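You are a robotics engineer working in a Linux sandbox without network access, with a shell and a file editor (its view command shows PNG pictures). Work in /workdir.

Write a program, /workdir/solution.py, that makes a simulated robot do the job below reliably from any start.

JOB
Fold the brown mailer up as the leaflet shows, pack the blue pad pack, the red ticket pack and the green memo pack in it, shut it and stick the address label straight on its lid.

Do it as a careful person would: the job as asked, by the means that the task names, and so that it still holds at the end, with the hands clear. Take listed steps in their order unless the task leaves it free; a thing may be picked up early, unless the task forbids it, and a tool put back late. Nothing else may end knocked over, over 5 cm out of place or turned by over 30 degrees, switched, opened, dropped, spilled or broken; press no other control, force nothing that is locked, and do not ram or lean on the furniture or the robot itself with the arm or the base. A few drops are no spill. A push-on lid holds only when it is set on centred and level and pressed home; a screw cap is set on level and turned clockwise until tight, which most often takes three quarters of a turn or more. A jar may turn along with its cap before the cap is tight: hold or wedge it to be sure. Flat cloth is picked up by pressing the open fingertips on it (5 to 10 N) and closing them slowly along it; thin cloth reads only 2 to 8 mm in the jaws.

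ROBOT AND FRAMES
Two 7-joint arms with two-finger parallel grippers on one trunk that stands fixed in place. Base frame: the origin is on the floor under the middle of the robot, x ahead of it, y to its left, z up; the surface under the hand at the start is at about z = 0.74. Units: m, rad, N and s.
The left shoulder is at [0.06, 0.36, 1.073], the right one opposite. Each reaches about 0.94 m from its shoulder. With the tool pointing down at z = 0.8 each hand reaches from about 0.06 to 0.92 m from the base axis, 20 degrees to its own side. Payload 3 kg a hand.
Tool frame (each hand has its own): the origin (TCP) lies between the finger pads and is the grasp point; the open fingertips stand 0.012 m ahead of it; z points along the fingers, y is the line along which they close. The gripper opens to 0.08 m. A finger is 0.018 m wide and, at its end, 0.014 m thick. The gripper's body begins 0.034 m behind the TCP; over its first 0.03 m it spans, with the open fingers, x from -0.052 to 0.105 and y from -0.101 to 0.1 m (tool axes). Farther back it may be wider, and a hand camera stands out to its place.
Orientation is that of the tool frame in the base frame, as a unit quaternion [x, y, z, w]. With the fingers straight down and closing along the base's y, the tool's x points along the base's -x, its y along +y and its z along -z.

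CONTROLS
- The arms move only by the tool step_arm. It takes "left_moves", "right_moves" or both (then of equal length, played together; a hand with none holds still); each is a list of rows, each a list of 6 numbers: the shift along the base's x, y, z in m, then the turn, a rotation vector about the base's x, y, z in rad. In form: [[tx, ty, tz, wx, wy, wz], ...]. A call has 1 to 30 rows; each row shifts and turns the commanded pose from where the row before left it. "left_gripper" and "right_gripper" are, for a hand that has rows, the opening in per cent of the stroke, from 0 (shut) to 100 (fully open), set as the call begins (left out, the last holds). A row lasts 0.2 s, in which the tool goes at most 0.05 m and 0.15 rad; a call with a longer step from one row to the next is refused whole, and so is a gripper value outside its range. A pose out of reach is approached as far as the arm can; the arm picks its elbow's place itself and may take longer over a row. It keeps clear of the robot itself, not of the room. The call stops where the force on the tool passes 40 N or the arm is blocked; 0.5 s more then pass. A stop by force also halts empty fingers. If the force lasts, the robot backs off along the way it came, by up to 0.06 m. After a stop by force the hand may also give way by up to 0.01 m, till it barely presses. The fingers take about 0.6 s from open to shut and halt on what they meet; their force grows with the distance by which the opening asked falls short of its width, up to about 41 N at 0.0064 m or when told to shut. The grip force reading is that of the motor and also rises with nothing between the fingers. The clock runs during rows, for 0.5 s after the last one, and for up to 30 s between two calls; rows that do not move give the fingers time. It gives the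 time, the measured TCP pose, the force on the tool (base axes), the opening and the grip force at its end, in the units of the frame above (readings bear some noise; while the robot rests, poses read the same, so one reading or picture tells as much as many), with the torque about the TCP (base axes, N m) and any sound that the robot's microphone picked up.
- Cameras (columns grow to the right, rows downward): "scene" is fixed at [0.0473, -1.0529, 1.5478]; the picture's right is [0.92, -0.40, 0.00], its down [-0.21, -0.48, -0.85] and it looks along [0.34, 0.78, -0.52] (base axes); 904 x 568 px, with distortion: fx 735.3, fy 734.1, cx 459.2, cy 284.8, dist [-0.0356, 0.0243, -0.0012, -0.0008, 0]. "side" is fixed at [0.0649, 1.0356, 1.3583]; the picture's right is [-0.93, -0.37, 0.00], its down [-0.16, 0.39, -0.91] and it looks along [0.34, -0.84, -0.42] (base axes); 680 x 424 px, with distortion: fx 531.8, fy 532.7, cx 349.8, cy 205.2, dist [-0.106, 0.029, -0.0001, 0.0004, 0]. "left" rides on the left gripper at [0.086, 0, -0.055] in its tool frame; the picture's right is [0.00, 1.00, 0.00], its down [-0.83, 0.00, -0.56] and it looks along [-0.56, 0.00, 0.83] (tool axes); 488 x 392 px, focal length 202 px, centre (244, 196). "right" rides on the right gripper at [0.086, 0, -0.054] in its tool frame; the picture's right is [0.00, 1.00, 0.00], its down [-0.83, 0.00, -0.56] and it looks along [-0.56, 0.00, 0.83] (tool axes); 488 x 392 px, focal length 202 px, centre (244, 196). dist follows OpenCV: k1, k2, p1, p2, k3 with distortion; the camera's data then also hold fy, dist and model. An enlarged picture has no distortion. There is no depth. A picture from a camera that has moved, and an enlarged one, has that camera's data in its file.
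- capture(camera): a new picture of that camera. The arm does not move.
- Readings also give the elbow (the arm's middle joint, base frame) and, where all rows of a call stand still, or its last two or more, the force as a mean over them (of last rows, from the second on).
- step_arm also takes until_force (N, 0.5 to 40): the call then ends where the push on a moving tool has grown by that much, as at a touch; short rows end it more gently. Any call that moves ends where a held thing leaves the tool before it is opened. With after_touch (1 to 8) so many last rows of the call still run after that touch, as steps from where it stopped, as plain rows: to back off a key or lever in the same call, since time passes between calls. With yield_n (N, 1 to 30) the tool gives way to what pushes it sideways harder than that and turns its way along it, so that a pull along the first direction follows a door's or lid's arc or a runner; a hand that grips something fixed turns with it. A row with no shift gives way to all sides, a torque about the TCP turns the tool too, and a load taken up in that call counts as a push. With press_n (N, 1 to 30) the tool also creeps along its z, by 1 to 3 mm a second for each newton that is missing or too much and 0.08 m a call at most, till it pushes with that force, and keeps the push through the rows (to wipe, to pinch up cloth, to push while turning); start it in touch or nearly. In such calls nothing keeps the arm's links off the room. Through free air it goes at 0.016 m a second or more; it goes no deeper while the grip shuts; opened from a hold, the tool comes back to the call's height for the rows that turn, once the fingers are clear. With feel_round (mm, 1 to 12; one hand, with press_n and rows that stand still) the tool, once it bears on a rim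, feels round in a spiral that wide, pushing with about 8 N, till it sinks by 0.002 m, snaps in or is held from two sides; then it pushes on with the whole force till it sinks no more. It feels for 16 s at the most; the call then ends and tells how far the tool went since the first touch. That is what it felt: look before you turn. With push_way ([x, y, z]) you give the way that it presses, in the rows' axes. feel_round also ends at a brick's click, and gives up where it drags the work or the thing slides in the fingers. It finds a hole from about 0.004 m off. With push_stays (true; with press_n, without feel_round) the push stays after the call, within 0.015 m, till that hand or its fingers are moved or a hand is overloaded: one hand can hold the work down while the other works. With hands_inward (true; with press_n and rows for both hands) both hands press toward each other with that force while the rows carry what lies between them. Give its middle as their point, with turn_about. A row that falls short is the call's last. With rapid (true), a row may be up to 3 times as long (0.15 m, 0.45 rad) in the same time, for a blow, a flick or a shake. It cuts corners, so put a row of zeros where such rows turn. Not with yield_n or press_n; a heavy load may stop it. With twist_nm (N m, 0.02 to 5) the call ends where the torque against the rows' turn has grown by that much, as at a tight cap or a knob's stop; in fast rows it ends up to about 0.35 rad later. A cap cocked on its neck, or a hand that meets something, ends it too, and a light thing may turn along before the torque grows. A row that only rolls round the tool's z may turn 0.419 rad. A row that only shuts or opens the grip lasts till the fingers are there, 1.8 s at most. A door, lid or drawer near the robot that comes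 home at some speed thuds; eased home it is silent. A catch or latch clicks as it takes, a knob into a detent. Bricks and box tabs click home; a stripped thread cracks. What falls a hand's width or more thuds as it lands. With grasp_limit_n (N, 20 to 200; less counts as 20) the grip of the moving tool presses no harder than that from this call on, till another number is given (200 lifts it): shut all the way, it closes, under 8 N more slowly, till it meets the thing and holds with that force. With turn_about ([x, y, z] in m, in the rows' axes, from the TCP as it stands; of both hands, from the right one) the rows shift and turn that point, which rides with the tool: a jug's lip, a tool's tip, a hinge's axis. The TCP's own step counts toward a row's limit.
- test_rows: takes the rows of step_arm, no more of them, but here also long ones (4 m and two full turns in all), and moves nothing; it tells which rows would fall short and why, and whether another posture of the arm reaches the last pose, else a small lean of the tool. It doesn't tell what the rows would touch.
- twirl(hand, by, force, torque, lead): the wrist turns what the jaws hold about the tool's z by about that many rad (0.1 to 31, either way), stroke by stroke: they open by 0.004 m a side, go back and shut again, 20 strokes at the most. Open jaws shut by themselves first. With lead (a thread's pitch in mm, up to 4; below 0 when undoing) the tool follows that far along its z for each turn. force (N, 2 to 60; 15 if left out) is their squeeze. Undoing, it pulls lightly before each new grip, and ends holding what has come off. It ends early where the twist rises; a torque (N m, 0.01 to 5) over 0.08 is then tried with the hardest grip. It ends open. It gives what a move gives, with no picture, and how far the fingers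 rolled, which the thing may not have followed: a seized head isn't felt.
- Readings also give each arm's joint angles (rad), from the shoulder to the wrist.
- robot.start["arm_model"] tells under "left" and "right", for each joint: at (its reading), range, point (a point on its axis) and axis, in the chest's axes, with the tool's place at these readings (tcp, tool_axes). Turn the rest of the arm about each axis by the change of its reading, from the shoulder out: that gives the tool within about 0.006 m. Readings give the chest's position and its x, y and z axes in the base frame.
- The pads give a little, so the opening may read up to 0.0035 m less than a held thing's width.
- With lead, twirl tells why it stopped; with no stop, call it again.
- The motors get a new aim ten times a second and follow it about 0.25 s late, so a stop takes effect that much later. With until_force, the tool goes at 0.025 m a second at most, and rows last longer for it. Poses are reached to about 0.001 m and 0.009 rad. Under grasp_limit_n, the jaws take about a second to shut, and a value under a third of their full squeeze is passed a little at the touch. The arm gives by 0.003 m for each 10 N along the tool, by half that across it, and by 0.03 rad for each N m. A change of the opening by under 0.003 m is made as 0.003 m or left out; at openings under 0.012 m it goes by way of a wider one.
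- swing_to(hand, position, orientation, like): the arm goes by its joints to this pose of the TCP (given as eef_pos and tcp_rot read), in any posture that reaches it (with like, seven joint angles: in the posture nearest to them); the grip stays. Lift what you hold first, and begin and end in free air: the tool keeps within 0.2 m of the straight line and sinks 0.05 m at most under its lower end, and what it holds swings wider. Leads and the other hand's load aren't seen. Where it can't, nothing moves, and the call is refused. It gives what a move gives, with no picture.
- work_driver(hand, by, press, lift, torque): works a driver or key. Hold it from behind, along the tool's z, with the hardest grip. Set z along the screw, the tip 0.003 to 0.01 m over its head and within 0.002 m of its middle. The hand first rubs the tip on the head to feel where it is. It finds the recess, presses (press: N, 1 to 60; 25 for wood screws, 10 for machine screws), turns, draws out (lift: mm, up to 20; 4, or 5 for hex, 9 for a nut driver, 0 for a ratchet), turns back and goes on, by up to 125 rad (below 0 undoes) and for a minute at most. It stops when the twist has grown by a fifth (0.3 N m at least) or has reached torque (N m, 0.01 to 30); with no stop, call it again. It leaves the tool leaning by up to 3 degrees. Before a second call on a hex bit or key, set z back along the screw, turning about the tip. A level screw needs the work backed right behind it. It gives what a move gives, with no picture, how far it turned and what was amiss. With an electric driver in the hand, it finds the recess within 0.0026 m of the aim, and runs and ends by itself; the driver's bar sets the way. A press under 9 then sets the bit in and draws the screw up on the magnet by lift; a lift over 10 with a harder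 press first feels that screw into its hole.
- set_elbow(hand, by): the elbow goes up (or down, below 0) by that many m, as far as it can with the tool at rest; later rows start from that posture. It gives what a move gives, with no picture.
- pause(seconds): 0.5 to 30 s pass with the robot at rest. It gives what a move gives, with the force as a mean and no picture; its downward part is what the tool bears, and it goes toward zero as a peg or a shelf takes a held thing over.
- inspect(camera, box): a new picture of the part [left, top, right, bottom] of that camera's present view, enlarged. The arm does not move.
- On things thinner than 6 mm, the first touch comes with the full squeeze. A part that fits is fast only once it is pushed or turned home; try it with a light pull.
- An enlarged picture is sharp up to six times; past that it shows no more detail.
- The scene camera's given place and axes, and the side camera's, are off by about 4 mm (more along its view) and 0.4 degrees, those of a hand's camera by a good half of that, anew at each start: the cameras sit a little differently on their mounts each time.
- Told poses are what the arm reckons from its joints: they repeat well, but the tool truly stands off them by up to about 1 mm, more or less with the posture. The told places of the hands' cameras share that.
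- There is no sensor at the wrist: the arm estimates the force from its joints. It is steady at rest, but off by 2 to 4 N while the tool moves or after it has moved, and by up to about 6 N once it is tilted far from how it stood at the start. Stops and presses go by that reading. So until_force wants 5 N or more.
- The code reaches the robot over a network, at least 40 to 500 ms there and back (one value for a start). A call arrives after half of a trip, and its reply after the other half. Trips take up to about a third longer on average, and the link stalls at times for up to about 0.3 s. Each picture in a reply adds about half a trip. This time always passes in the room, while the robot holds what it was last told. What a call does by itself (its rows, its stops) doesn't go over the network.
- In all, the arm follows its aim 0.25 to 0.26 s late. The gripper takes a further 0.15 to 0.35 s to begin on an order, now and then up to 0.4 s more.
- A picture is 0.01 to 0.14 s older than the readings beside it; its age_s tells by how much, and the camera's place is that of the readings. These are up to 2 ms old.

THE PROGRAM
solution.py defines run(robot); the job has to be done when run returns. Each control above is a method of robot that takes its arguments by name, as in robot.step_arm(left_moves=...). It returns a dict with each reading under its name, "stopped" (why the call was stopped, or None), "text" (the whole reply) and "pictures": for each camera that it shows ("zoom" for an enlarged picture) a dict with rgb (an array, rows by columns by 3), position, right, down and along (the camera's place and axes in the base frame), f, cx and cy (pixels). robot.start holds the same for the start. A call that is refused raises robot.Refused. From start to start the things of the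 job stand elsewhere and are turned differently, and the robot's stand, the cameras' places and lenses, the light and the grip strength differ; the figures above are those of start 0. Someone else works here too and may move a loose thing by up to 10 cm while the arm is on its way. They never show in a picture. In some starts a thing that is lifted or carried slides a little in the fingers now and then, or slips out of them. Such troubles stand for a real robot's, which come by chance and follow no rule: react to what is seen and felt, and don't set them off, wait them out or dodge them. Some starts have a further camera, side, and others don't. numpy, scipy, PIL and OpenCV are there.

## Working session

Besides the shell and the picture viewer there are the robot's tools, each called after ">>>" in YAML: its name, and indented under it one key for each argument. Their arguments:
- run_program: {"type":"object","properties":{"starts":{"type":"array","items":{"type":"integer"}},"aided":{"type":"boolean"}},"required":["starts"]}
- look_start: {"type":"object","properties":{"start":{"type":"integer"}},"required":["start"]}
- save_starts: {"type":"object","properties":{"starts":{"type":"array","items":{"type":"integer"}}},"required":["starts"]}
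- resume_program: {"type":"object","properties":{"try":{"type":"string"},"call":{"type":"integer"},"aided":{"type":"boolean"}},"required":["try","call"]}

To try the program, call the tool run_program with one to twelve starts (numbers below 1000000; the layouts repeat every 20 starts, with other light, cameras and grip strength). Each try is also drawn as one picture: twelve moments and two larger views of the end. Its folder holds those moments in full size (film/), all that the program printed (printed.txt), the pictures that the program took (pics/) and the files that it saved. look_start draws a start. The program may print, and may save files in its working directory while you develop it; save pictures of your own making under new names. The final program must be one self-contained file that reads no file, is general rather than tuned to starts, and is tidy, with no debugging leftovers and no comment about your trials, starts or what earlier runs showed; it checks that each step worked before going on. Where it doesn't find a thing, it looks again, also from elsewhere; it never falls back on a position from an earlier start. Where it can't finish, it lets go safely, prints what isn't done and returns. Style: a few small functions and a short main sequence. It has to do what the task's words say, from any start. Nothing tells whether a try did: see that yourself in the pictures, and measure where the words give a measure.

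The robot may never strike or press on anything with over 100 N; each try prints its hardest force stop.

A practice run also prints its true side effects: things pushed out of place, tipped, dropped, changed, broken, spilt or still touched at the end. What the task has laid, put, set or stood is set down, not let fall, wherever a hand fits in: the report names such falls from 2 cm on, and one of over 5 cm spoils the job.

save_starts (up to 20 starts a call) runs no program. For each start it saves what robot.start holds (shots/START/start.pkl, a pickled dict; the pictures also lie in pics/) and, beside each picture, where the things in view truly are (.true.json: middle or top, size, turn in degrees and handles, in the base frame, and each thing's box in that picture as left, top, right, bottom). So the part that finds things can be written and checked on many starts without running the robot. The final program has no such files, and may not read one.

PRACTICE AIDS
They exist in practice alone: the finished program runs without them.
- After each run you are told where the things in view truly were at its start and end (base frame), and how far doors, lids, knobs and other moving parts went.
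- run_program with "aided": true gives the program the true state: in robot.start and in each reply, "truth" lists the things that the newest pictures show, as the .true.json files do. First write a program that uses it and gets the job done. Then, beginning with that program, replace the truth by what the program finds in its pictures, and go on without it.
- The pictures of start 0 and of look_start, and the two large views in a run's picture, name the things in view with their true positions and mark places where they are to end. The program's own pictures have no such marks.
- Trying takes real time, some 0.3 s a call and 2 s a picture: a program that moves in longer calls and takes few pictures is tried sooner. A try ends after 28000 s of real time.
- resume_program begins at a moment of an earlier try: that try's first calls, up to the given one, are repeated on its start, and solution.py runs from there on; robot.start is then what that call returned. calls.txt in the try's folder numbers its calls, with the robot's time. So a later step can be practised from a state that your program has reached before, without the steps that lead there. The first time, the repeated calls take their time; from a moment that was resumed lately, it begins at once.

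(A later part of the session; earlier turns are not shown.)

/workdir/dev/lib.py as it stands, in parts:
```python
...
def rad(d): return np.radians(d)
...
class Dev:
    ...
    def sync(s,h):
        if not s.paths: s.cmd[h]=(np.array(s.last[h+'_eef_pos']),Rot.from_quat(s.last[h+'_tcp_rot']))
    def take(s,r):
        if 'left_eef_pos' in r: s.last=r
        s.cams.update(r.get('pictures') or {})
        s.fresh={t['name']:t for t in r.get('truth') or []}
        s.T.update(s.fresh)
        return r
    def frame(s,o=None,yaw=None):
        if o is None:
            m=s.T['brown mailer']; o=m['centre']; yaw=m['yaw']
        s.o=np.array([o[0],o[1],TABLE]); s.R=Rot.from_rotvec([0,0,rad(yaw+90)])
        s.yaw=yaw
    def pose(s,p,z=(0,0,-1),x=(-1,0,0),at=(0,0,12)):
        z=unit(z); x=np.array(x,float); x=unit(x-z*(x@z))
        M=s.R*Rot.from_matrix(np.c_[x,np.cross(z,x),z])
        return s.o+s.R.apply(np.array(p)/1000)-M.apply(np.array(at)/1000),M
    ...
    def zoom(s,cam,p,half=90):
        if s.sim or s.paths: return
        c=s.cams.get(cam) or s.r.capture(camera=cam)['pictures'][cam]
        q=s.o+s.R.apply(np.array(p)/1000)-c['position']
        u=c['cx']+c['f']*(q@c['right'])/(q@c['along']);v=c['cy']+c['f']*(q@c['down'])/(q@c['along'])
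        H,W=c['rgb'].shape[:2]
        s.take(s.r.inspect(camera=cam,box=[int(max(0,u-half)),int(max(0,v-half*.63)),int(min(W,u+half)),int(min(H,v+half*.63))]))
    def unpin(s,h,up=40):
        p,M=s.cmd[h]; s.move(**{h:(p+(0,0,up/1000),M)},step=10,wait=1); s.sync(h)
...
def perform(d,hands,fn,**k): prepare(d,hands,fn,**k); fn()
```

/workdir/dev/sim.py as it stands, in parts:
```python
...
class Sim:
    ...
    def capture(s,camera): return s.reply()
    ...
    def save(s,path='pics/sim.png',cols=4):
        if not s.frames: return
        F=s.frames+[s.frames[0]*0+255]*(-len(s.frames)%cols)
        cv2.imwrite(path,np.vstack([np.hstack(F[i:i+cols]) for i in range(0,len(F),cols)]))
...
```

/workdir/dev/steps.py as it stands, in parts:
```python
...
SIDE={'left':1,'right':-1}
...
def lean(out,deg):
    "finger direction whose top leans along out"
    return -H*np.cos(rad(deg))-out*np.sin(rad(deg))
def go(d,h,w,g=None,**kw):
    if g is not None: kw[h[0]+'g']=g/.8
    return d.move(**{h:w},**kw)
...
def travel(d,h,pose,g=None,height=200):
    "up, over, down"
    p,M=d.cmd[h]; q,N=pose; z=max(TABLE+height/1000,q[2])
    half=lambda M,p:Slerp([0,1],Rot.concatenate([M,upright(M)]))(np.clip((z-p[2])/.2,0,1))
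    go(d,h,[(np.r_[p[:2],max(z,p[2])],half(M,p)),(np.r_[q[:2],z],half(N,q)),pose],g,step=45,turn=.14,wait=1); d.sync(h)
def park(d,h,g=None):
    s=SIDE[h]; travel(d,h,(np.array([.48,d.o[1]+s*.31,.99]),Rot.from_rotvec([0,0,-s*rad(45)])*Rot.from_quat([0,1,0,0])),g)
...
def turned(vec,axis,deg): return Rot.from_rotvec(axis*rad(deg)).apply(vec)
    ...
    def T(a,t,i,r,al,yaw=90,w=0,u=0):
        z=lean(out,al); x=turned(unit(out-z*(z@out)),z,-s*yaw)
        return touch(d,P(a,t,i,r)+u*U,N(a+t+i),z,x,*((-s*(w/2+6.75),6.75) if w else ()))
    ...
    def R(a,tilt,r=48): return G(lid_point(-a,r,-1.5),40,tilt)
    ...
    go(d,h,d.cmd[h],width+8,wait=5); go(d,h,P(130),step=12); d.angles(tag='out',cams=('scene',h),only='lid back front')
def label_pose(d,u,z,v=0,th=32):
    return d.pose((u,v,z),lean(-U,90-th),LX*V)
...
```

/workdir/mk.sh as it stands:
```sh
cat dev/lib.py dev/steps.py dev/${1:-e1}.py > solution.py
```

>>> resume_program:
  try: "052_start18"
  call: 462
  aided: true

```text
start 18: the program ran to its end; ended at 868 s after 21 calls; force stops 0; side effects: address label is still touched; mailer right side is still touched; blue pad pack was let fall 2 cm into its place; picture: runs/055_start18/film.png
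truly, at the start (base frame, m): brown mailer middle [0.395, -0.028, 0.741], turned -95.0 degrees; blue pad pack middle [0.601, 0.227, 0.748], turned -161.0 degrees; brown mailer inside top [0.399, -0.029, 0.743], turned -95.0 degrees; red ticket pack middle [0.578, 0.139, 0.748], turned 178.0 degrees; green memo pack middle [0.365, 0.236, 0.748], turned -151.0 degrees; address label middle [0.562, -0.269, 0.816], turned -122.0 degrees; label feeder middle [0.606, -0.298, 0.777], turned -122.0 degrees; brown mailer right lid wing middle [0.558, -0.14, 0.741], turned to 0.0 degrees (shut 90.0, open 0.0); brown mailer right back ear middle [0.472, -0.138, 0.741], turned to 0.0 degrees (shut 90.0, open 0.0); brown mailer tuck flap middle [0.648, -0.049, 0.741], turned to -0.0 degrees (shut 90.0, open 0.0); brown mailer lid middle [0.567, -0.043, 0.741], turned to -0.0 degrees (shut 90.0, open 0.0); brown mailer left inner wall middle [0.411, 0.167, 0.741], turned to -0.0 degrees (shut 90.0, open 0.0); brown mailer back wall middle [0.482, -0.036, 0.741], turned to -0.0 degrees (shut 90.0, open 0.0); brown mailer left wall top middle [0.408, 0.129, 0.741], turned to -0.0 degrees (shut 90.0, open 0.0); brown mailer right wall top middle [0.382, -0.186, 0.741], turned to -0.0 degrees (shut 90.0, open 0.0); brown mailer right outer wall middle [0.385, -0.147, 0.741], turned to -0.0 degrees (shut 90.0, open 0.0)
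truly, at the end (base frame, m): address label middle [0.518, -0.236, 0.82], turned -123.0 degrees; label feeder middle [0.562, -0.265, 0.777], turned -123.0 degrees; brown mailer right wall top middle [0.442, -0.134, 0.813], turned to 84.4 degrees (shut 90.0, open 0.0); brown mailer right outer wall middle [0.442, -0.137, 0.777], turned to 89.7 degrees (shut 90.0, open 0.0); brown mailer right inner wall middle [0.443, -0.13, 0.779], turned to 95.0 degrees (shut 90.0, open 0.0); brown mailer back wall middle [0.501, -0.059, 0.777], turned to 90.9 degrees (shut 90.0, open 0.0); brown mailer lid middle [0.451, -0.054, 0.81], turned to 91.5 degrees (shut 90.0, open 0.0); brown mailer front wall middle [0.398, -0.049, 0.777], turned to 89.4 degrees (shut 90.0, open 0.0); brown mailer left wall top middle [0.458, 0.026, 0.813], turned to 82.4 degrees (shut 90.0, open 0.0); brown mailer left inner wall middle [0.458, 0.022, 0.779], turned to 97.0 degrees (shut 90.0, open 0.0); brown mailer left outer wall middle [0.458, 0.029, 0.777], turned to 89.7 degrees (shut 90.0, open 0.0); mailer leaflet middle [0.89, -0.032, 0.873], turned -83.0 degrees
truly, parts that move: brown mailer right lid wing turns from 90 (shut) to 0 (open) degrees: 0 at the start, 0 to 0 on the way, 0 at the end; brown mailer right back ear turns from 90 (shut) to 0 (open) degrees: 0 at the start, 0 to 0 on the way, 0 at the end; brown mailer tuck flap turns from 90 (shut) to 0 (open) degrees: -0 at the start, -0 to -0 on the way, -0 at the end; brown mailer lid turns from 90 (shut) to 0 (open) degrees: -0 at the start, -0 to 91.5 on the way, 91.5 at the end; brown mailer left inner wall turns from 90 (shut) to 0 (open) degrees: -0 at the start, -0 to 97 on the way, 97 at the end; brown mailer back wall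 turns from 90 (shut) to 0 (open) degrees: -0 at the start, -0 to 90.9 on the way, 90.9 at the end; brown mailer left wall top turns from 90 (shut) to 0 (open) degrees: -0 at the start, -0 to 82.4 on the way, 82.4 at the end; brown mailer right wall top turns from 90 (shut) to 0 (open) degrees: -0 at the start, -0 to 84.4 on the way, 84.4 at the end
[847.3] at label: R tip[-18.7  -0.9  77.3] err[-0.7 -0.9 -0.6] 0.2d F[-2.4  1.3  0. ] w26.0
[850.0] pinched: R tip[-17.9  -0.8  79.3] err[ 0.1 -0.8  1.3] 0.5d F[ 1.3 -1.   7.5] w0.3
[851.5] pull: R tip[-17.9  -0.8  79.4] err[ 2.1 -0.8  0.4] 0.5d F[5.2 0.7 3.8] w0.3
[0.565, -0.267, 0.82] 0 [0.609, -0.296, 0.777]
[853.2] pull: R tip[-18.   -0.9  79.4] err[ 4.  -0.8  0.3] 0.5d F[10.5  2.7  2.6] w0.3
[0.565, -0.267, 0.82] 0 [0.609, -0.296, 0.777]
[855.0] pull: R tip[-18.5  -0.9  79.4] err[ 6.5 -0.8  0.3] 0.7d F[14.  3.  3.] w0.3
[0.565, -0.266, 0.82] 0 [0.608, -0.296, 0.777]
[857.1] pull: R tip[-23.5  -1.1  78.9] err[ 6.5 -1.1 -0.2] 0.6d F[13.9  3.1 -0.3] w0.3
[0.56, -0.264, 0.819] 3 [0.606, -0.294, 0.78]
[859.5] pull: R tip[-35.4  -1.7  79.6] err[ 4.6 -1.7  0.5] 0.6d F[10.5  1.6  3.1] w0.3
[0.551, -0.258, 0.82] 0 [0.595, -0.287, 0.777]
[862.9] pull: R tip[-55.8  -2.4  79.6] err[ 4.2 -2.4  0.5] 0.6d F[12.5  0.6  2.1] w0.4
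[0.534, -0.247, 0.82] 0 [0.578, -0.276, 0.777]
[866.5] pull: R tip[-74.9  -2.3  79.9] err[ 5.  -2.2  0.8] 0.7d F[11.1  0.6  3.8] w0.4
[0.518, -0.236, 0.82] 0 [0.562, -0.265, 0.777]
```

```bash
cd /workdir; cat > dev/e6.py <<'EOF'
def run(robot):
    d=Dev(robot); d.frame((.565,-.267),-124); h='right'
    def P(th,r,u0=-10): return label_pose(d,u0-r*np.cos(rad(th)),75.5+r*np.sin(rad(th)),th=th)
    def show():
        d.take(robot.capture(camera=h)); print(d.T['address label']['centre'],d.T['address label']['tilt'],d.T['address label']['foot_top_z'],d.T['label feeder']['centre'],d.T['label feeder']['tilt'])
    travel(d,h,label_pose(d,-50,100,th=28),26,height=170)
    go(d,h,P(28,10),step=6,wait=2,tag='at label')
    go(d,h,d.cmd[h],0,wait=7,grasp_limit_n=200,tag='pinched')
    for th,r,u in ((45,10,-10),(60,10,-10),(75,10,-10),(90,10,-10),(90,13,-8),(90,17,-4),(90,22,2),(90,30,10),(90,40,20),(90,55,30)):
        go(d,h,P(th,r,u),step=2,turn=.08,wait=2,tag=f'roll {th} {r}'); show()
        if (th,r) in ((90,10),(90,22),(90,55)): d.zoom(h,(-5,0,85),120);d.zoom('scene',(-5,0,85),80)
EOF
sh mk.sh e6
```

```text
(no output)
```

>>> resume_program:
  try: "052_start18"
  call: 462
  aided: true

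```text
start 18: the program ran to its end; ended at 877 s after 32 calls; force stops 0; side effects: blue pad pack was let fall 2 cm into its place; picture: runs/056_start18/film.png
truly, at the start (base frame, m): brown mailer middle [0.395, -0.028, 0.741], turned -95.0 degrees; blue pad pack middle [0.601, 0.227, 0.748], turned -161.0 degrees; brown mailer inside top [0.399, -0.029, 0.743], turned -95.0 degrees; red ticket pack middle [0.578, 0.139, 0.748], turned 178.0 degrees; green memo pack middle [0.365, 0.236, 0.748], turned -151.0 degrees; address label middle [0.562, -0.269, 0.816], turned -122.0 degrees; label feeder middle [0.606, -0.298, 0.777], turned -122.0 degrees; brown mailer right lid wing middle [0.558, -0.14, 0.741], turned to 0.0 degrees (shut 90.0, open 0.0); brown mailer right back ear middle [0.472, -0.138, 0.741], turned to 0.0 degrees (shut 90.0, open 0.0); brown mailer tuck flap middle [0.648, -0.049, 0.741], turned to -0.0 degrees (shut 90.0, open 0.0); brown mailer lid middle [0.567, -0.043, 0.741], turned to -0.0 degrees (shut 90.0, open 0.0); brown mailer left inner wall middle [0.411, 0.167, 0.741], turned to -0.0 degrees (shut 90.0, open 0.0); brown mailer back wall middle [0.482, -0.036, 0.741], turned to -0.0 degrees (shut 90.0, open 0.0); brown mailer left wall top middle [0.408, 0.129, 0.741], turned to -0.0 degrees (shut 90.0, open 0.0); brown mailer right wall top middle [0.382, -0.186, 0.741], turned to -0.0 degrees (shut 90.0, open 0.0); brown mailer right outer wall middle [0.385, -0.147, 0.741], turned to -0.0 degrees (shut 90.0, open 0.0)
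truly, at the end (base frame, m): brown mailer middle [0.453, -0.062, 0.741], turned -90.0 degrees; address label middle [0.565, -0.267, 0.815], turned -124.0 degrees; label feeder middle [0.609, -0.296, 0.777], turned -124.0 degrees; brown mailer right wall top middle [0.453, -0.143, 0.813], turned to 84.4 degrees (shut 90.0, open 0.0); brown mailer right outer wall middle [0.453, -0.146, 0.777], turned to 89.7 degrees (shut 90.0, open 0.0); brown mailer right inner wall middle [0.453, -0.139, 0.779], turned to 95.0 degrees (shut 90.0, open 0.0); brown mailer right lid wing middle [0.455, -0.131, 0.785], turned to 96.7 degrees (shut 90.0, open 0.0); brown mailer back wall middle [0.504, -0.063, 0.777], turned to 90.9 degrees (shut 90.0, open 0.0); brown mailer lid middle [0.454, -0.062, 0.81], turned to 91.5 degrees (shut 90.0, open 0.0); brown mailer left wall top middle [0.454, 0.018, 0.813], turned to 82.4 degrees (shut 90.0, open 0.0); brown mailer front wall middle [0.401, -0.062, 0.777], turned to 89.4 degrees (shut 90.0, open 0.0); brown mailer left outer wall middle [0.454, 0.021, 0.777], turned to 89.7 degrees (shut 90.0, open 0.0); brown mailer left inner wall middle [0.454, 0.014, 0.779], turned to 97.0 degrees (shut 90.0, open 0.0); mailer leaflet middle [0.89, -0.032, 0.873], turned -83.0 degrees
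truly, parts that move: brown mailer right lid wing turns from 90 (shut) to 0 (open) degrees: 0 at the start, 0 to 96.7 on the way, 96.7 at the end; brown mailer right back ear turns from 90 (shut) to 0 (open) degrees: 0 at the start, 0 to 0 on the way, 0 at the end; brown mailer tuck flap turns from 90 (shut) to 0 (open) degrees: -0 at the start, -0 to -0 on the way, -0 at the end; brown mailer lid turns from 90 (shut) to 0 (open) degrees: -0 at the start, -0 to 91.5 on the way, 91.5 at the end; brown mailer left inner wall turns from 90 (shut) to 0 (open) degrees: -0 at the start, -0 to 97 on the way, 97 at the end; brown mailer back wall turns from 90 (shut) to 0 (open) degrees: -0 at the start, -0 to 90.9 on the way, 90.9 at the end; brown mailer left wall top turns from 90 (shut) to 0 (open) degrees: -0 at the start, -0 to 82.4 on the way, 82.4 at the end; brown mailer right wall top turns from 90 (shut) to 0 (open) degrees: -0 at the start, -0 to 84.4 on the way, 84.4 at the end
[847.3] at label: R tip[-18.7  -0.2  80.3] err[ 0.1 -0.1  0.1] 0.3d F[-1.8  1.1  0. ] w26.0
[850.0] pinched: R tip[-18.8  -0.1  80.4] err[ 0.  -0.   0.2] 0.2d F[-1.6  1.2  0.7] w0.3
[851.9] roll 45 10: R tip[-17.2  -0.2  82.5] err[-0.1 -0.2 -0.1] 0.2d F[ 0.3 -2.9 -0.5] w0.3
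[0.565, -0.267, 0.823] 0 [0.815, 0.83] [0.609, -0.296, 0.777] 0
[854.1] roll 60 10: R tip[-15.4  -0.2  84.1] err[-0.4 -0.1 -0.1] 0.4d F[ 1.   1.  -0.8] w0.3
[0.565, -0.267, 0.824] 0 [0.815, 0.833] [0.609, -0.296, 0.777] 0
[856.4] roll 75 10: R tip[-12.9  -0.1  85. ] err[-0.3 -0.1 -0.2] 0.2d F[ 2.3 -0.6  0.3] w0.3
[0.565, -0.267, 0.825] 0 [0.815, 0.835] [0.609, -0.296, 0.777] 0
[858.6] roll 90 10: R tip[-10.5   0.7  85.5] err[-0.6  0.7  0. ] 0.3d F[ 1.2 -1.6 -0.5] w0.3
[0.565, -0.267, 0.825] 0 [0.815, 0.836] [0.609, -0.296, 0.777] 0
[861.1] roll 90 13: R tip[-10.2   0.2  86.8] err[-2.3  0.2 -1.7] 0.3d F[-3.9 -1.2 -3.7] w0.3
[0.565, -0.267, 0.825] 0 [0.815, 0.836] [0.609, -0.296, 0.777] 0
[863.2] roll 90 17: R tip[-8.9  0.1 89.9] err[-4.8  0.1 -2.6] 0.4d F[-9.5 -2.2 -5. ] w0.4
[0.565, -0.267, 0.825] 0 [0.815, 0.836] [0.609, -0.296, 0.778] 0
[865.4] roll 90 22: R tip[-0.9  0.5 94.5] err[-2.8  0.5 -3. ] 0.2d F[-5.7  0.5 -7.4] w0.4
[0.565, -0.267, 0.825] 0 [0.815, 0.835] [0.609, -0.296, 0.777] 0
  STOPPED stopped in row 1 (right hand): the held thing left the tool; the commanded pose is now the measured one
[869.3] roll 90 30: R tip[ 10.1   0.1 105.8] err[0.1 0.1 0.3] 0.3d F[-0.2 -0.3 -0.9] w0.0
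[0.565, -0.267, 0.815] 0 [0.815, 0.816] [0.609, -0.296, 0.777] 0
[872.3] roll 90 40: R tip[ 19.8   0.  115.8] err[-0.3  0.1  0.3] 0.3d F[-0.9  0.2 -1.1] w0.0
[0.565, -0.267, 0.815] 0 [0.815, 0.816] [0.609, -0.296, 0.777] 0
[875.8] roll 90 55: R tip[ 29.4  -0.4 130.5] err[-0.7 -0.4 -0. ] 0.3d F[-0.6 -0.   0.1] w0.0
[0.565, -0.267, 0.815] 0 [0.815, 0.816] [0.609, -0.296, 0.777] 0
```

```bash
cd /workdir; python - <<'EOF'
from PIL import Image
import glob
fs=sorted(glob.glob('/workdir/runs/056_start18/pics/*zoom.png'))[-6:]
o=Image.new('RGB',(1800,1170))
for i,k in enumerate((1,3,0,2)):
    m=Image.open(fs[k]); o.paste(m.resize((900,568)) if i<2 else m.resize((750,602)),(900*(i%2),568*(i//2)))
o.save('/workdir/pics/t.png')
EOF
```

```text
(no output)
```

View /workdir/pics/t.png

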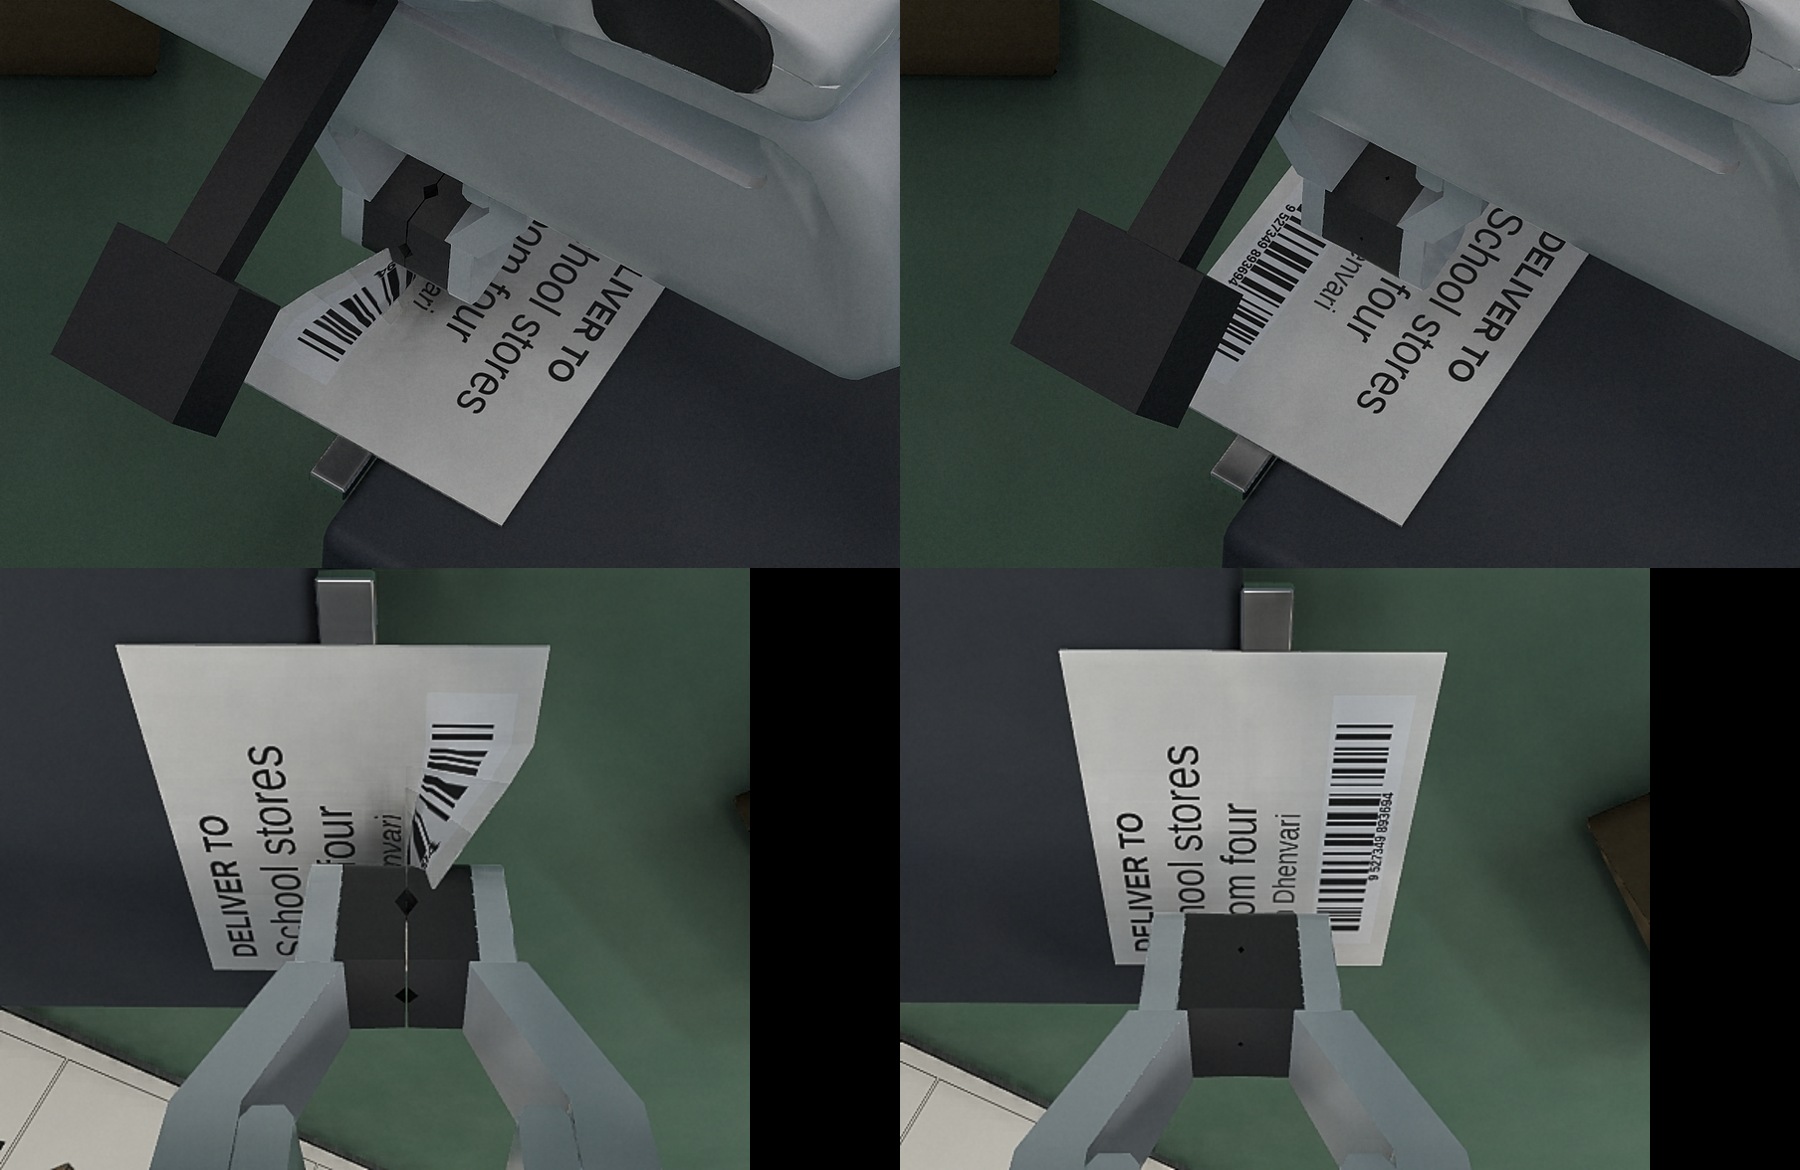

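```bash
cd /workdir && cat > dev/e6.py <<'EOF'
def run(robot):
    d=Dev(robot); d.frame((.565,-.267),-124); h='right'
    def P(v,up,roll,th=28,r=7):
        K=lambda x:turned(x,U,-roll)
        return d.pose((-10-r*np.cos(rad(th)),v,75.5+r*np.sin(rad(th))+up),K(lean(-U,90-th)),K(-V))
    def show():
        d.take(robot.capture(camera=h)); print(d.T['address label']['centre'],d.T['address label']['tilt'],d.T['address label']['foot_top_z'],d.T['label feeder']['centre'],d.T['label feeder']['tilt'])
    travel(d,h,label_pose(d,-50,100,-32,th=28),26,height=170)
    go(d,h,P(-32,0,0),step=6,wait=2,tag='at label')
    go(d,h,d.cmd[h],0,wait=7,grasp_limit_n=200,tag='pinched')
    for v,up,ro in ((-32,3,10),(-31,6,20),(-29,11,28),(-26,18,30),(-23,28,30),(-20,40,30),(-18,55,30),(-18,75,30)):
        go(d,h,P(v,up,ro),step=2,turn=.08,wait=2,tag=f'peel {up}'); show()
        if up in (6,28,75): d.zoom(h,(-5,0,85),120);d.zoom('scene',(-5,0,85),80)
EOF
sh mk.sh e6
```

```text
(no output)
```

>>> resume_program:
  try: "052_start18"
  call: 462
  aided: true

```text
start 18: the program ran to its end; ended at 873 s after 27 calls; force stops 0; side effects: address label is still touched; blue pad pack was let fall 2 cm into its place; picture: runs/057_start18/film.png
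truly, at the start (base frame, m): brown mailer middle [0.395, -0.028, 0.741], turned -95.0 degrees; blue pad pack middle [0.601, 0.227, 0.748], turned -161.0 degrees; brown mailer inside top [0.399, -0.029, 0.743], turned -95.0 degrees; red ticket pack middle [0.578, 0.139, 0.748], turned 178.0 degrees; green memo pack middle [0.365, 0.236, 0.748], turned -151.0 degrees; address label middle [0.562, -0.269, 0.816], turned -122.0 degrees; label feeder middle [0.606, -0.298, 0.777], turned -122.0 degrees; brown mailer right lid wing middle [0.558, -0.14, 0.741], turned to 0.0 degrees (shut 90.0, open 0.0); brown mailer right back ear middle [0.472, -0.138, 0.741], turned to 0.0 degrees (shut 90.0, open 0.0); brown mailer tuck flap middle [0.648, -0.049, 0.741], turned to -0.0 degrees (shut 90.0, open 0.0); brown mailer lid middle [0.567, -0.043, 0.741], turned to -0.0 degrees (shut 90.0, open 0.0); brown mailer left inner wall middle [0.411, 0.167, 0.741], turned to -0.0 degrees (shut 90.0, open 0.0); brown mailer back wall middle [0.482, -0.036, 0.741], turned to -0.0 degrees (shut 90.0, open 0.0); brown mailer left wall top middle [0.408, 0.129, 0.741], turned to -0.0 degrees (shut 90.0, open 0.0); brown mailer right wall top middle [0.382, -0.186, 0.741], turned to -0.0 degrees (shut 90.0, open 0.0); brown mailer right outer wall middle [0.385, -0.147, 0.741], turned to -0.0 degrees (shut 90.0, open 0.0)
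truly, at the end (base frame, m): address label middle [0.565, -0.262, 0.867], turned -121.0 degrees; label feeder middle [0.609, -0.296, 0.777], turned -124.0 degrees; brown mailer right wall top middle [0.453, -0.144, 0.813], turned to 84.3 degrees (shut 90.0, open 0.0); brown mailer right outer wall middle [0.453, -0.148, 0.777], turned to 89.7 degrees (shut 90.0, open 0.0); brown mailer right inner wall middle [0.453, -0.141, 0.779], turned to 95.1 degrees (shut 90.0, open 0.0); brown mailer lid middle [0.453, -0.064, 0.81], turned to 91.5 degrees (shut 90.0, open 0.0); brown mailer front wall middle [0.401, -0.064, 0.777], turned to 89.4 degrees (shut 90.0, open 0.0); brown mailer left wall top middle [0.453, 0.016, 0.813], turned to 82.4 degrees (shut 90.0, open 0.0); brown mailer left outer wall middle [0.453, 0.019, 0.777], turned to 89.7 degrees (shut 90.0, open 0.0); mailer leaflet middle [0.89, -0.032, 0.873], turned -83.0 degrees
truly, parts that move: brown mailer right lid wing turns from 90 (shut) to 0 (open) degrees: 0 at the start, 0 to 0 on the way, 0 at the end; brown mailer right back ear turns from 90 (shut) to 0 (open) degrees: 0 at the start, 0 to 0 on the way, 0 at the end; brown mailer tuck flap turns from 90 (shut) to 0 (open) degrees: -0 at the start, -0 to -0 on the way, -0 at the end; brown mailer lid turns from 90 (shut) to 0 (open) degrees: -0 at the start, -0 to 91.5 on the way, 91.5 at the end; brown mailer left inner wall turns from 90 (shut) to 0 (open) degrees: -0 at the start, -0 to 97 on the way, 97 at the end; brown mailer back wall turns from 90 (shut) to 0 (open) degrees: -0 at the start, -0 to -0 on the way, -0 at the end; brown mailer left wall top turns from 90 (shut) to 0 (open) degrees: -0 at the start, -0 to 82.4 on the way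, 82.4 at the end; brown mailer right wall top turns from 90 (shut) to 0 (open) degrees: -0 at the start, -0 to 84.3 on the way, 84.3 at the end
[847.3] at label: R tip[-16.6 -31.7  78.3] err[-0.4  0.3 -0.4] 0.3d F[-2.3  1.   0.5] w26.0
[850.0] pinched: R tip[-18.1 -32.   79.6] err[-1.9 -0.   0.8] 0.3d F[-3.6  0.3  6.6] w0.3
[851.7] peel 3: R tip[-18.  -31.   82.8] err[-1.8  1.   1.1] 0.2d F[-3.1  0.5  4.4] w0.3
[0.566, -0.267, 0.822] 0 [0.815, 0.829] [0.609, -0.296, 0.777] 0
[853.7] peel 6: R tip[-18.1 -29.8  85.8] err[-1.9  1.2  1. ] 0.5d F[-5.4  1.8  5.3] w0.3
[0.567, -0.266, 0.824] 0 [0.815, 0.833] [0.609, -0.296, 0.777] 0
[856.4] peel 11: R tip[-17.8 -27.8  89.2] err[-1.6  1.2 -0.6] 0.2d F[-3.3  2.  -0.1] w0.3
[0.568, -0.266, 0.826] 2 [0.815, 0.838] [0.609, -0.296, 0.777] 0
[858.7] peel 18: R tip[-16.9 -25.9  96.1] err[-0.7  0.1 -0.7] 0.3d F[-1.4  0.9 -0.7] w0.3
[0.57, -0.265, 0.83] 12 [0.815, 0.845] [0.609, -0.296, 0.777] 0
[861.3] peel 28: R tip[-17.3 -22.7 106.8] err[-1.1  0.3  0. ] 0.3d F[-2.4  1.5 -0.6] w0.3
[0.571, -0.264, 0.835] 22 [0.815, 0.855] [0.609, -0.296, 0.777] 0
[864.8] peel 40: R tip[-17.2 -19.4 118.8] err[-1.   0.6  0. ] 0.3d F[-1.5  1.  -0.7] w0.3
[0.57, -0.263, 0.841] 31 [0.815, 0.867] [0.609, -0.296, 0.777] 0
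[867.8] peel 55: R tip[-17.5 -18.  133.9] err[-1.3 -0.   0.1] 0.3d F[-1.6  1.3  0.1] w0.3
[0.566, -0.262, 0.849] 43 [0.815, 0.882] [0.609, -0.296, 0.777] 0
[871.5] peel 75: R tip[-17.1 -17.5 153.3] err[-0.9  0.5 -0.5] 0.3d F[-1.3  1.  -0.2] w0.3
[0.565, -0.262, 0.867] 46 [0.832, 0.902] [0.609, -0.296, 0.777] 0
```

```bash
cd /workdir; python - <<'EOF'
from PIL import Image
import glob
fs=sorted(glob.glob('/workdir/runs/057_start18/pics/*zoom.png'))[-6:]
o=Image.new('RGB',(1800,870))
for i,k in enumerate((1,3,5,0,2,4)):
    m=Image.open(fs[k]); o.paste(m.resize((600,380)) if i<3 else m.resize((600,482)),(600*(i%3),380*(i//3)))
o.save('/workdir/pics/t.png')
EOF
```

```text
(no output)
```

View /workdir/pics/t.png

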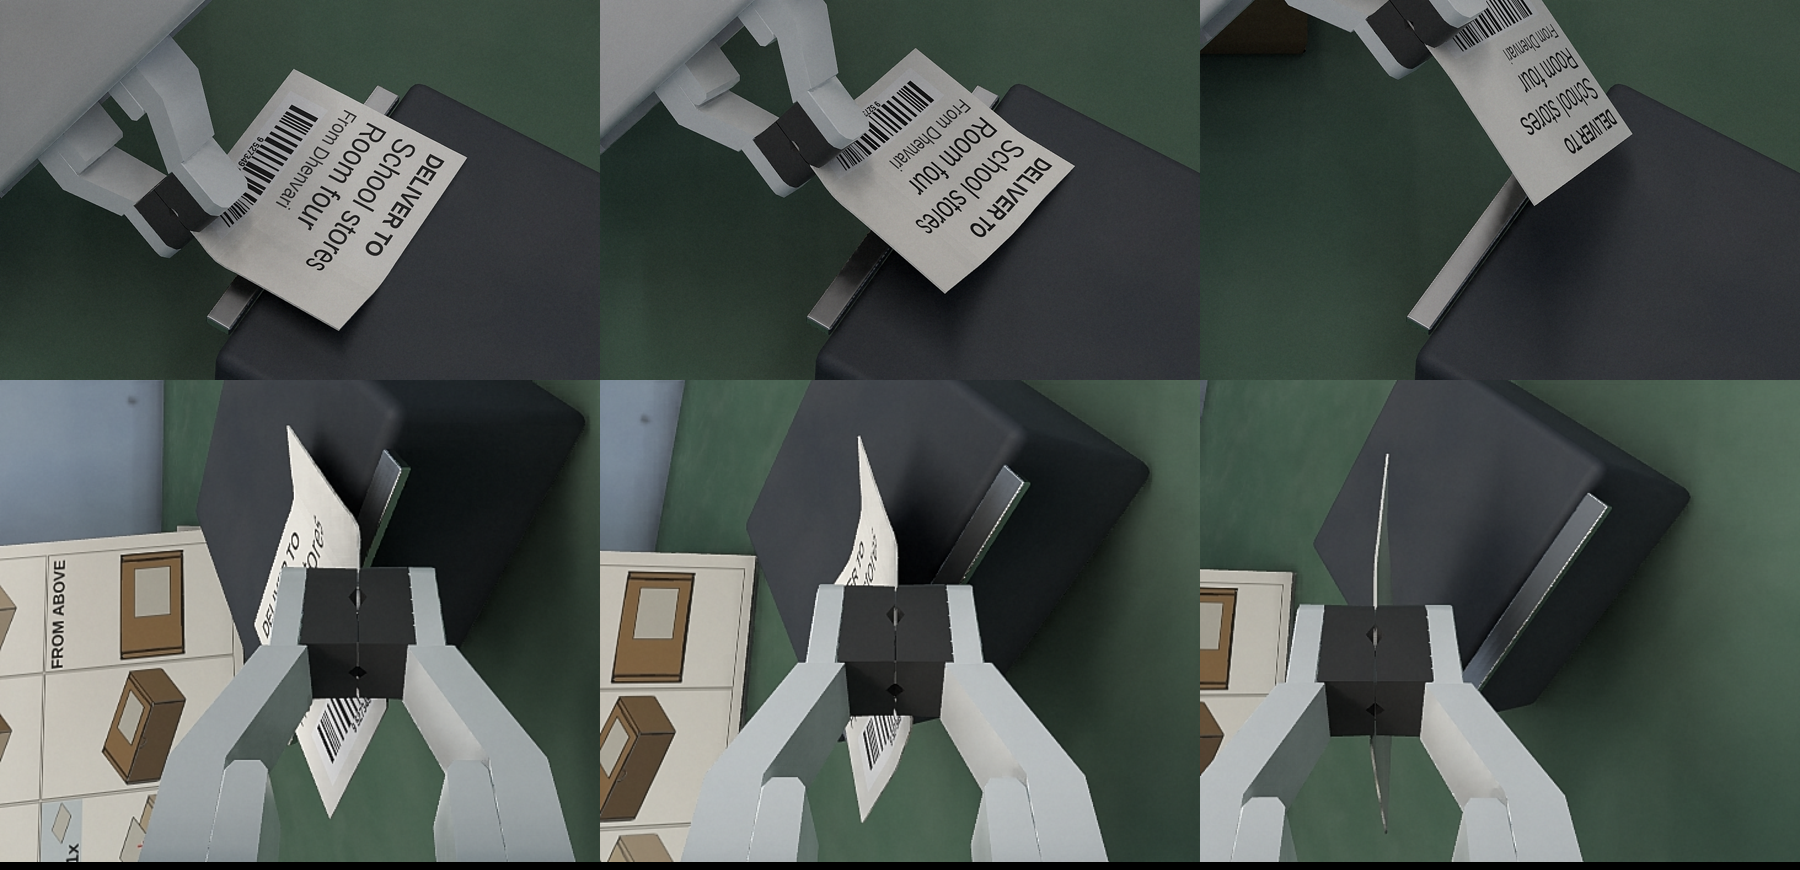

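```bash
cd /workdir && python - <<'EOF'
s=open('dev/steps.py').read()
i=s.index('def label_pose')
s=s[:i]+'''def tab_pose(d,u,v,z,th=28,roll=0):
    "the label's corner tab held with its root at (u, v, z)"
    K=lambda x:turned(x,U,-roll); along=K(lean(-U,90-th))
    return d.pose(np.array([u,v,z])-9*along,along,K(-V))
def peel(d,h):
    travel(d,h,tab_pose(d,-35,-31,95),24,height=170)
    go(d,h,tab_pose(d,-10,-31,75.5),step=6,wait=2,tag='at label')
    go(d,h,d.cmd[h],0,wait=7,grasp_limit_n=200,tag='pinched')
    go(d,h,[tab_pose(d,-10,v,75.5+up,roll=ro) for v,up,ro in ((-31,3,10),(-30,6,20),(-28,11,28),(-25,18,30),(-22,28,30),(-19,40,30),(-17,55,30),(-17,80,30))],step=3,turn=.08,wait=1,tag='peeled')
    go(d,h,tab_pose(d,-20,-17,175),step=15,wait=1)
def label_state(d,tag):
    if d.paths: return
    for c in ('scene','right','left'): d.take(d.r.capture(camera=c))
    t=d.T['address label']; print(' ',tag,d.R.inv().apply(np.array(t['centre'])-d.o)*1000,t['yaw'],t['tilt'],t['foot_top_z'])
def lay_label(d,h):
    v=-51
    go(d,h,tab_pose(d,-5.3,v,175),step=20,wait=1); d.sync(h)
    go(d,h,tab_pose(d,-5.3,v,98),step=12,wait=2,tag='over'); label_state(d,'over')
    go(d,h,[tab_pose(d,-5.3,v,92),tab_pose(d,-7.7,v,82.5)],step=2,wait=2,tag='touch'); label_state(d,'touch'); d.zoom('scene',(0,-20,75),80)
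    go(d,h,[tab_pose(d,-9,v,78,45),tab_pose(d,-10,v,74,65)],step=2,turn=.08,wait=2,tag='laid'); label_state(d,'laid'); d.zoom('scene',(0,-20,75),80)
    go(d,h,d.cmd[h],8,wait=6); label_state(d,'open')
    go(d,h,[tab_pose(d,-20,v,90,65),tab_pose(d,-35,v,120,65)],step=4,wait=1,tag='away'); label_state(d,'away'); d.zoom('scene',(0,-20,75),80)
def smooth(d,h):
    for w in (0,19,50):
        for u in (20,0,-20):
            go(d,h,d.pose((u,-20,82)),w,step=20,wait=2); d.sync(h)
            go(d,h,d.pose((u,-20,64)),step=2,until_force=7,tag='dab'); go(d,h,d.pose((u,-20,82)),step=10)
        label_state(d,'smooth')
'''
open('dev/steps.py','w').write(s)
EOF
cat > dev/e6.py <<'EOF'
def run(robot):
    d=Dev(robot); h='right'
    def job():
        d.frame((.565,-.267),-124); peel(d,h); d.frame((.453,-.064),-90); lay_label(d,h); smooth(d,h); park(d,h)
    d.frame((.565,-.267),-124); perform(d,h,job)
    d.zoom('scene',(0,-20,75),80); travel(d,h,d.pose((60,-20,180))); d.take(robot.capture(camera=h)); d.zoom(h,(0,0,75),110); label_state(d,'end')
EOF
sh mk.sh e6
```

```text
(no output)
```

>>> resume_program:
  try: "052_start18"
  call: 462
  aided: true

```text
start 18: the program ran to its end; ended at 943 s after 77 calls; force stops 0; side effects: blue pad pack was let fall 2 cm into its place; picture: runs/058_start18/film.png
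truly, at the start (base frame, m): brown mailer middle [0.395, -0.028, 0.741], turned -95.0 degrees; blue pad pack middle [0.601, 0.227, 0.748], turned -161.0 degrees; brown mailer inside top [0.399, -0.029, 0.743], turned -95.0 degrees; red ticket pack middle [0.578, 0.139, 0.748], turned 178.0 degrees; green memo pack middle [0.365, 0.236, 0.748], turned -151.0 degrees; address label middle [0.562, -0.269, 0.816], turned -122.0 degrees; label feeder middle [0.606, -0.298, 0.777], turned -122.0 degrees; brown mailer right lid wing middle [0.558, -0.14, 0.741], turned to 0.0 degrees (shut 90.0, open 0.0); brown mailer right back ear middle [0.472, -0.138, 0.741], turned to 0.0 degrees (shut 90.0, open 0.0); brown mailer tuck flap middle [0.648, -0.049, 0.741], turned to -0.0 degrees (shut 90.0, open 0.0); brown mailer lid middle [0.567, -0.043, 0.741], turned to -0.0 degrees (shut 90.0, open 0.0); brown mailer left inner wall middle [0.411, 0.167, 0.741], turned to -0.0 degrees (shut 90.0, open 0.0); brown mailer back wall middle [0.482, -0.036, 0.741], turned to -0.0 degrees (shut 90.0, open 0.0); brown mailer left wall top middle [0.408, 0.129, 0.741], turned to -0.0 degrees (shut 90.0, open 0.0); brown mailer right wall top middle [0.382, -0.186, 0.741], turned to -0.0 degrees (shut 90.0, open 0.0); brown mailer right outer wall middle [0.385, -0.147, 0.741], turned to -0.0 degrees (shut 90.0, open 0.0)
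truly, at the end (base frame, m): address label middle [0.496, -0.101, 0.771], turned 179.0 degrees; brown mailer lid middle [0.419, -0.064, 0.811], turned to 91.5 degrees (shut 90.0, open 0.0); brown mailer back wall middle [0.47, -0.064, 0.777], turned to 90.4 degrees (shut 90.0, open 0.0); brown mailer right wall top middle [0.417, -0.144, 0.813], turned to 84.3 degrees (shut 90.0, open 0.0); brown mailer right lid wing middle [0.42, -0.133, 0.785], turned to 96.7 degrees (shut 90.0, open 0.0); brown mailer left wall top middle [0.419, 0.017, 0.813], turned to 82.4 degrees (shut 90.0, open 0.0); brown mailer right inner wall middle [0.417, -0.14, 0.779], turned to 95.1 degrees (shut 90.0, open 0.0); brown mailer right outer wall middle [0.417, -0.147, 0.777], turned to 89.7 degrees (shut 90.0, open 0.0); brown mailer left lid wing middle [0.422, 0.006, 0.785], turned to 94.9 degrees (shut 90.0, open 0.0); brown mailer left inner wall middle [0.419, 0.013, 0.779], turned to 97.0 degrees (shut 90.0, open 0.0); brown mailer left outer wall middle [0.42, 0.02, 0.777], turned to 89.7 degrees (shut 90.0, open 0.0); brown mailer front wall middle [0.367, -0.063, 0.777], turned to 89.4 degrees (shut 90.0, open 0.0); label feeder middle [0.608, -0.295, 0.777], turned -125.0 degrees; mailer leaflet middle [0.89, -0.032, 0.873], turned -83.0 degrees
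truly, parts that move: brown mailer right lid wing turns from 90 (shut) to 0 (open) degrees: 0 at the start, 0 to 96.7 on the way, 96.7 at the end; brown mailer right back ear turns from 90 (shut) to 0 (open) degrees: 0 at the start, 0 to 0 on the way, 0 at the end; brown mailer tuck flap turns from 90 (shut) to 0 (open) degrees: -0 at the start, -0 to 88.3 on the way, 88.1 at the end; brown mailer lid turns from 90 (shut) to 0 (open) degrees: -0 at the start, -0 to 91.5 on the way, 91.5 at the end; brown mailer left inner wall turns from 90 (shut) to 0 (open) degrees: -0 at the start, -0 to 97 on the way, 97 at the end; brown mailer back wall turns from 90 (shut) to 0 (open) degrees: -0 at the start, -0 to 90.9 on the way, 90.4 at the end; brown mailer left wall top turns from 90 (shut) to 0 (open) degrees: -0 at the start, -0 to 82.4 on the way, 82.4 at the end; brown mailer right wall top turns from 90 (shut) to 0 (open) degrees: -0 at the start, -0 to 84.3 on the way, 84.3 at the end
  plan right ....00..55666665543.43 12 [0.96 0.57 2.57]
[849.5] at label: R tip[-17.3 -31.2  79.5] err[ 0.6 -0.2 -0.3] 0.3d F[-2.   1.5 -1.1] w24.0
[852.3] pinched: R tip[-17.6 -31.3  79.4] err[ 0.3 -0.3 -0.4] 0.2d F[-3.   2.  -1.3] w0.3
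[860.9] peeled: R tip[-17.7 -15.8 159.1] err[ 0.2 -1.  -0. ] 0.5d F[-2.   1.8 -1.4] w0.3
[868.0] over: R tip[-13.4 -50.6 102.7] err[-0.2  0.4  0.5] 0.3d F[ 0.9  2.4 -0.1] w0.3
  over [  1. -19.  91.] -88.0 33 [0.813, 0.85]
[872.0] touch: R tip[-15.3 -50.3  86.8] err[0.3 0.7 0.1] 0.3d F[-0.2  1.4 -0.2] w0.3
  touch [  3. -18.  83.] -90.0 15 [0.813, 0.833]
[876.2] laid: R tip[-13.4 -50.6  82.5] err[0.5 0.4 0.4] 0.3d F[ 1.2 -0.3 -0.9] w0.3
  laid [  0. -19.  83.] -90.0 5 [0.812, 0.833]
  open [  5. -18.  82.] -89.0 12 [0.813, 0.832]
[889.1] away: R tip[-39.2 -51.  127.8] err[-0.3 -0.  -0.3] 0.4d F[-0.2  0.4 -0.6] w8.3
  away [-36. -20. 108.] -88.0 67 [0.819, 0.876]
[895.8] dab: R tip[ 20.3 -19.7  81.7] err[0. 0. 0.] 0.0d F[-1.3 -1.   1. ] w0.3
[899.5] dab: R tip[  0.4 -20.4  81.9] err[0. 0. 0.] 0.0d F[-0.2  0.2 -0.3] w0.3
[903.2] dab: R tip[-20.  -19.8  81.8] err[0. 0. 0.] 0.0d F[-0.3  0.1  0. ] w0.3
  smooth [ 12. -30.  83.] -180.0 2 [0.812, 0.834]
[909.0] dab: R tip[ 20.2 -19.4  74.3] err[0. 0. 0.] 0.0d F[-0.1 -0.1  0.5] w19.3
[913.3] dab: R tip[ -0.5 -20.   74. ] err[0. 0. 0.] 0.0d F[-0.6  0.7  0.9] w19.3
[917.9] dab: R tip[-19.8 -20.2  73.4] err[0. 0. 0.] 0.0d F[-0.2  0.4  1.4] w19.3
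  smooth [ 42. -37.  32.] 179.0 52 [0.74, 0.804]
[923.5] dab: R tip[ 19.6 -19.7  74.2] err[0. 0. 0.] 0.0d F[-1.5 -0.2  0.2] w50.3
[928.1] dab: R tip[ -0.1 -19.8  74.2] err[0. 0. 0.] 0.0d F[-1.2 -0.3  0.9] w50.3
[932.6] dab: R tip[-20.6 -20.2  73.3] err[0. 0. 0.] 0.0d F[-1.1  0.9  0.3] w50.3
  smooth [ 43. -37.  31.] 179.0 51 [0.74, 0.802]
  end [ 43. -37.  31.] 179.0 51 [0.74, 0.802]
```

```bash
cd /workdir; python - <<'EOF'
s=open('dev/steps.py').read()
i=s.index("    go(d,h,d.cmd[h],8,wait=6); label_state(d,'open')")
s=s[:i]+'''def dab_pose(d,h,u,v,z,tilt=30):
    out=SIDE[h]*V; return d.pose((u,v,z),lean(out,tilt),out,(9 if tilt else 0,0,12))
def tack(d,h):
    travel(d,h,dab_pose(d,h,18,30,110),0,height=170)
    for u,v in ((18,12),(18,-4),(5,8)):
        go(d,h,dab_pose(d,h,u,v,82),step=10,wait=1); d.sync(h)
        go(d,h,dab_pose(d,h,u,v,64),step=2,until_force=7,tag='dab')
        if u>5: go(d,h,dab_pose(d,h,u,v,82),step=10)
    go(d,h,d.cmd[h],wait=8,press_n=10,push_way=[0,0,-1],push_stays=True,tag='held')
def leave_label(d,h):
    v=-51
    go(d,h,d.cmd[h],8,wait=6); label_state(d,'open')
    for u,z in ((-14,79),(-20,88),(-35,120)):
        go(d,h,tab_pose(d,u,v,z,65),step=3,wait=1,tag='away'); label_state(d,'away'); d.zoom('scene',(0,-20,75),80)
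def smooth(d,h):
    for w in (50,19,0):
        for u in (20,0,-20):
            go(d,h,d.pose((u,-20,88)),w,step=20,wait=2); d.sync(h)
            go(d,h,d.pose((u,-20,64)),step=2,until_force=7,tag='dab'); go(d,h,d.pose((u,-20,88)),step=10)
        label_state(d,'smooth')
'''
open('dev/steps.py','w').write(s)
EOF
grep -n "inspect\|step_arm" runs/058_start18/calls.txt | sed -n '/87[0-9]\.[0-9] s/p' | tr '\n' ';'; cat > dev/e6.py <<'EOF'
def run(robot):
    d=Dev(robot); h='right'; d.frame((.453,-.064),-90)
    perform(d,'left',lambda:tack(d,'left')); label_state(d,'tacked')
    leave_label(d,h); park(d,h); d.unpin('left'); label_state(d,'free'); d.zoom('left',(0,-20,75),80)
    travel(d,'left',d.pose((0,-20,120))); smooth(d,'left')
    travel(d,'left',d.pose((60,-20,180))); d.take(robot.capture(camera='left')); d.zoom('left',(0,0,75),110); label_state(d,'end')
EOF
sh mk.sh e6
```

```text
477:477 872.0 s step_arm;481:481 873.1 s inspect;482:482 876.2 s step_arm;486:486 877.4 s inspect;
```

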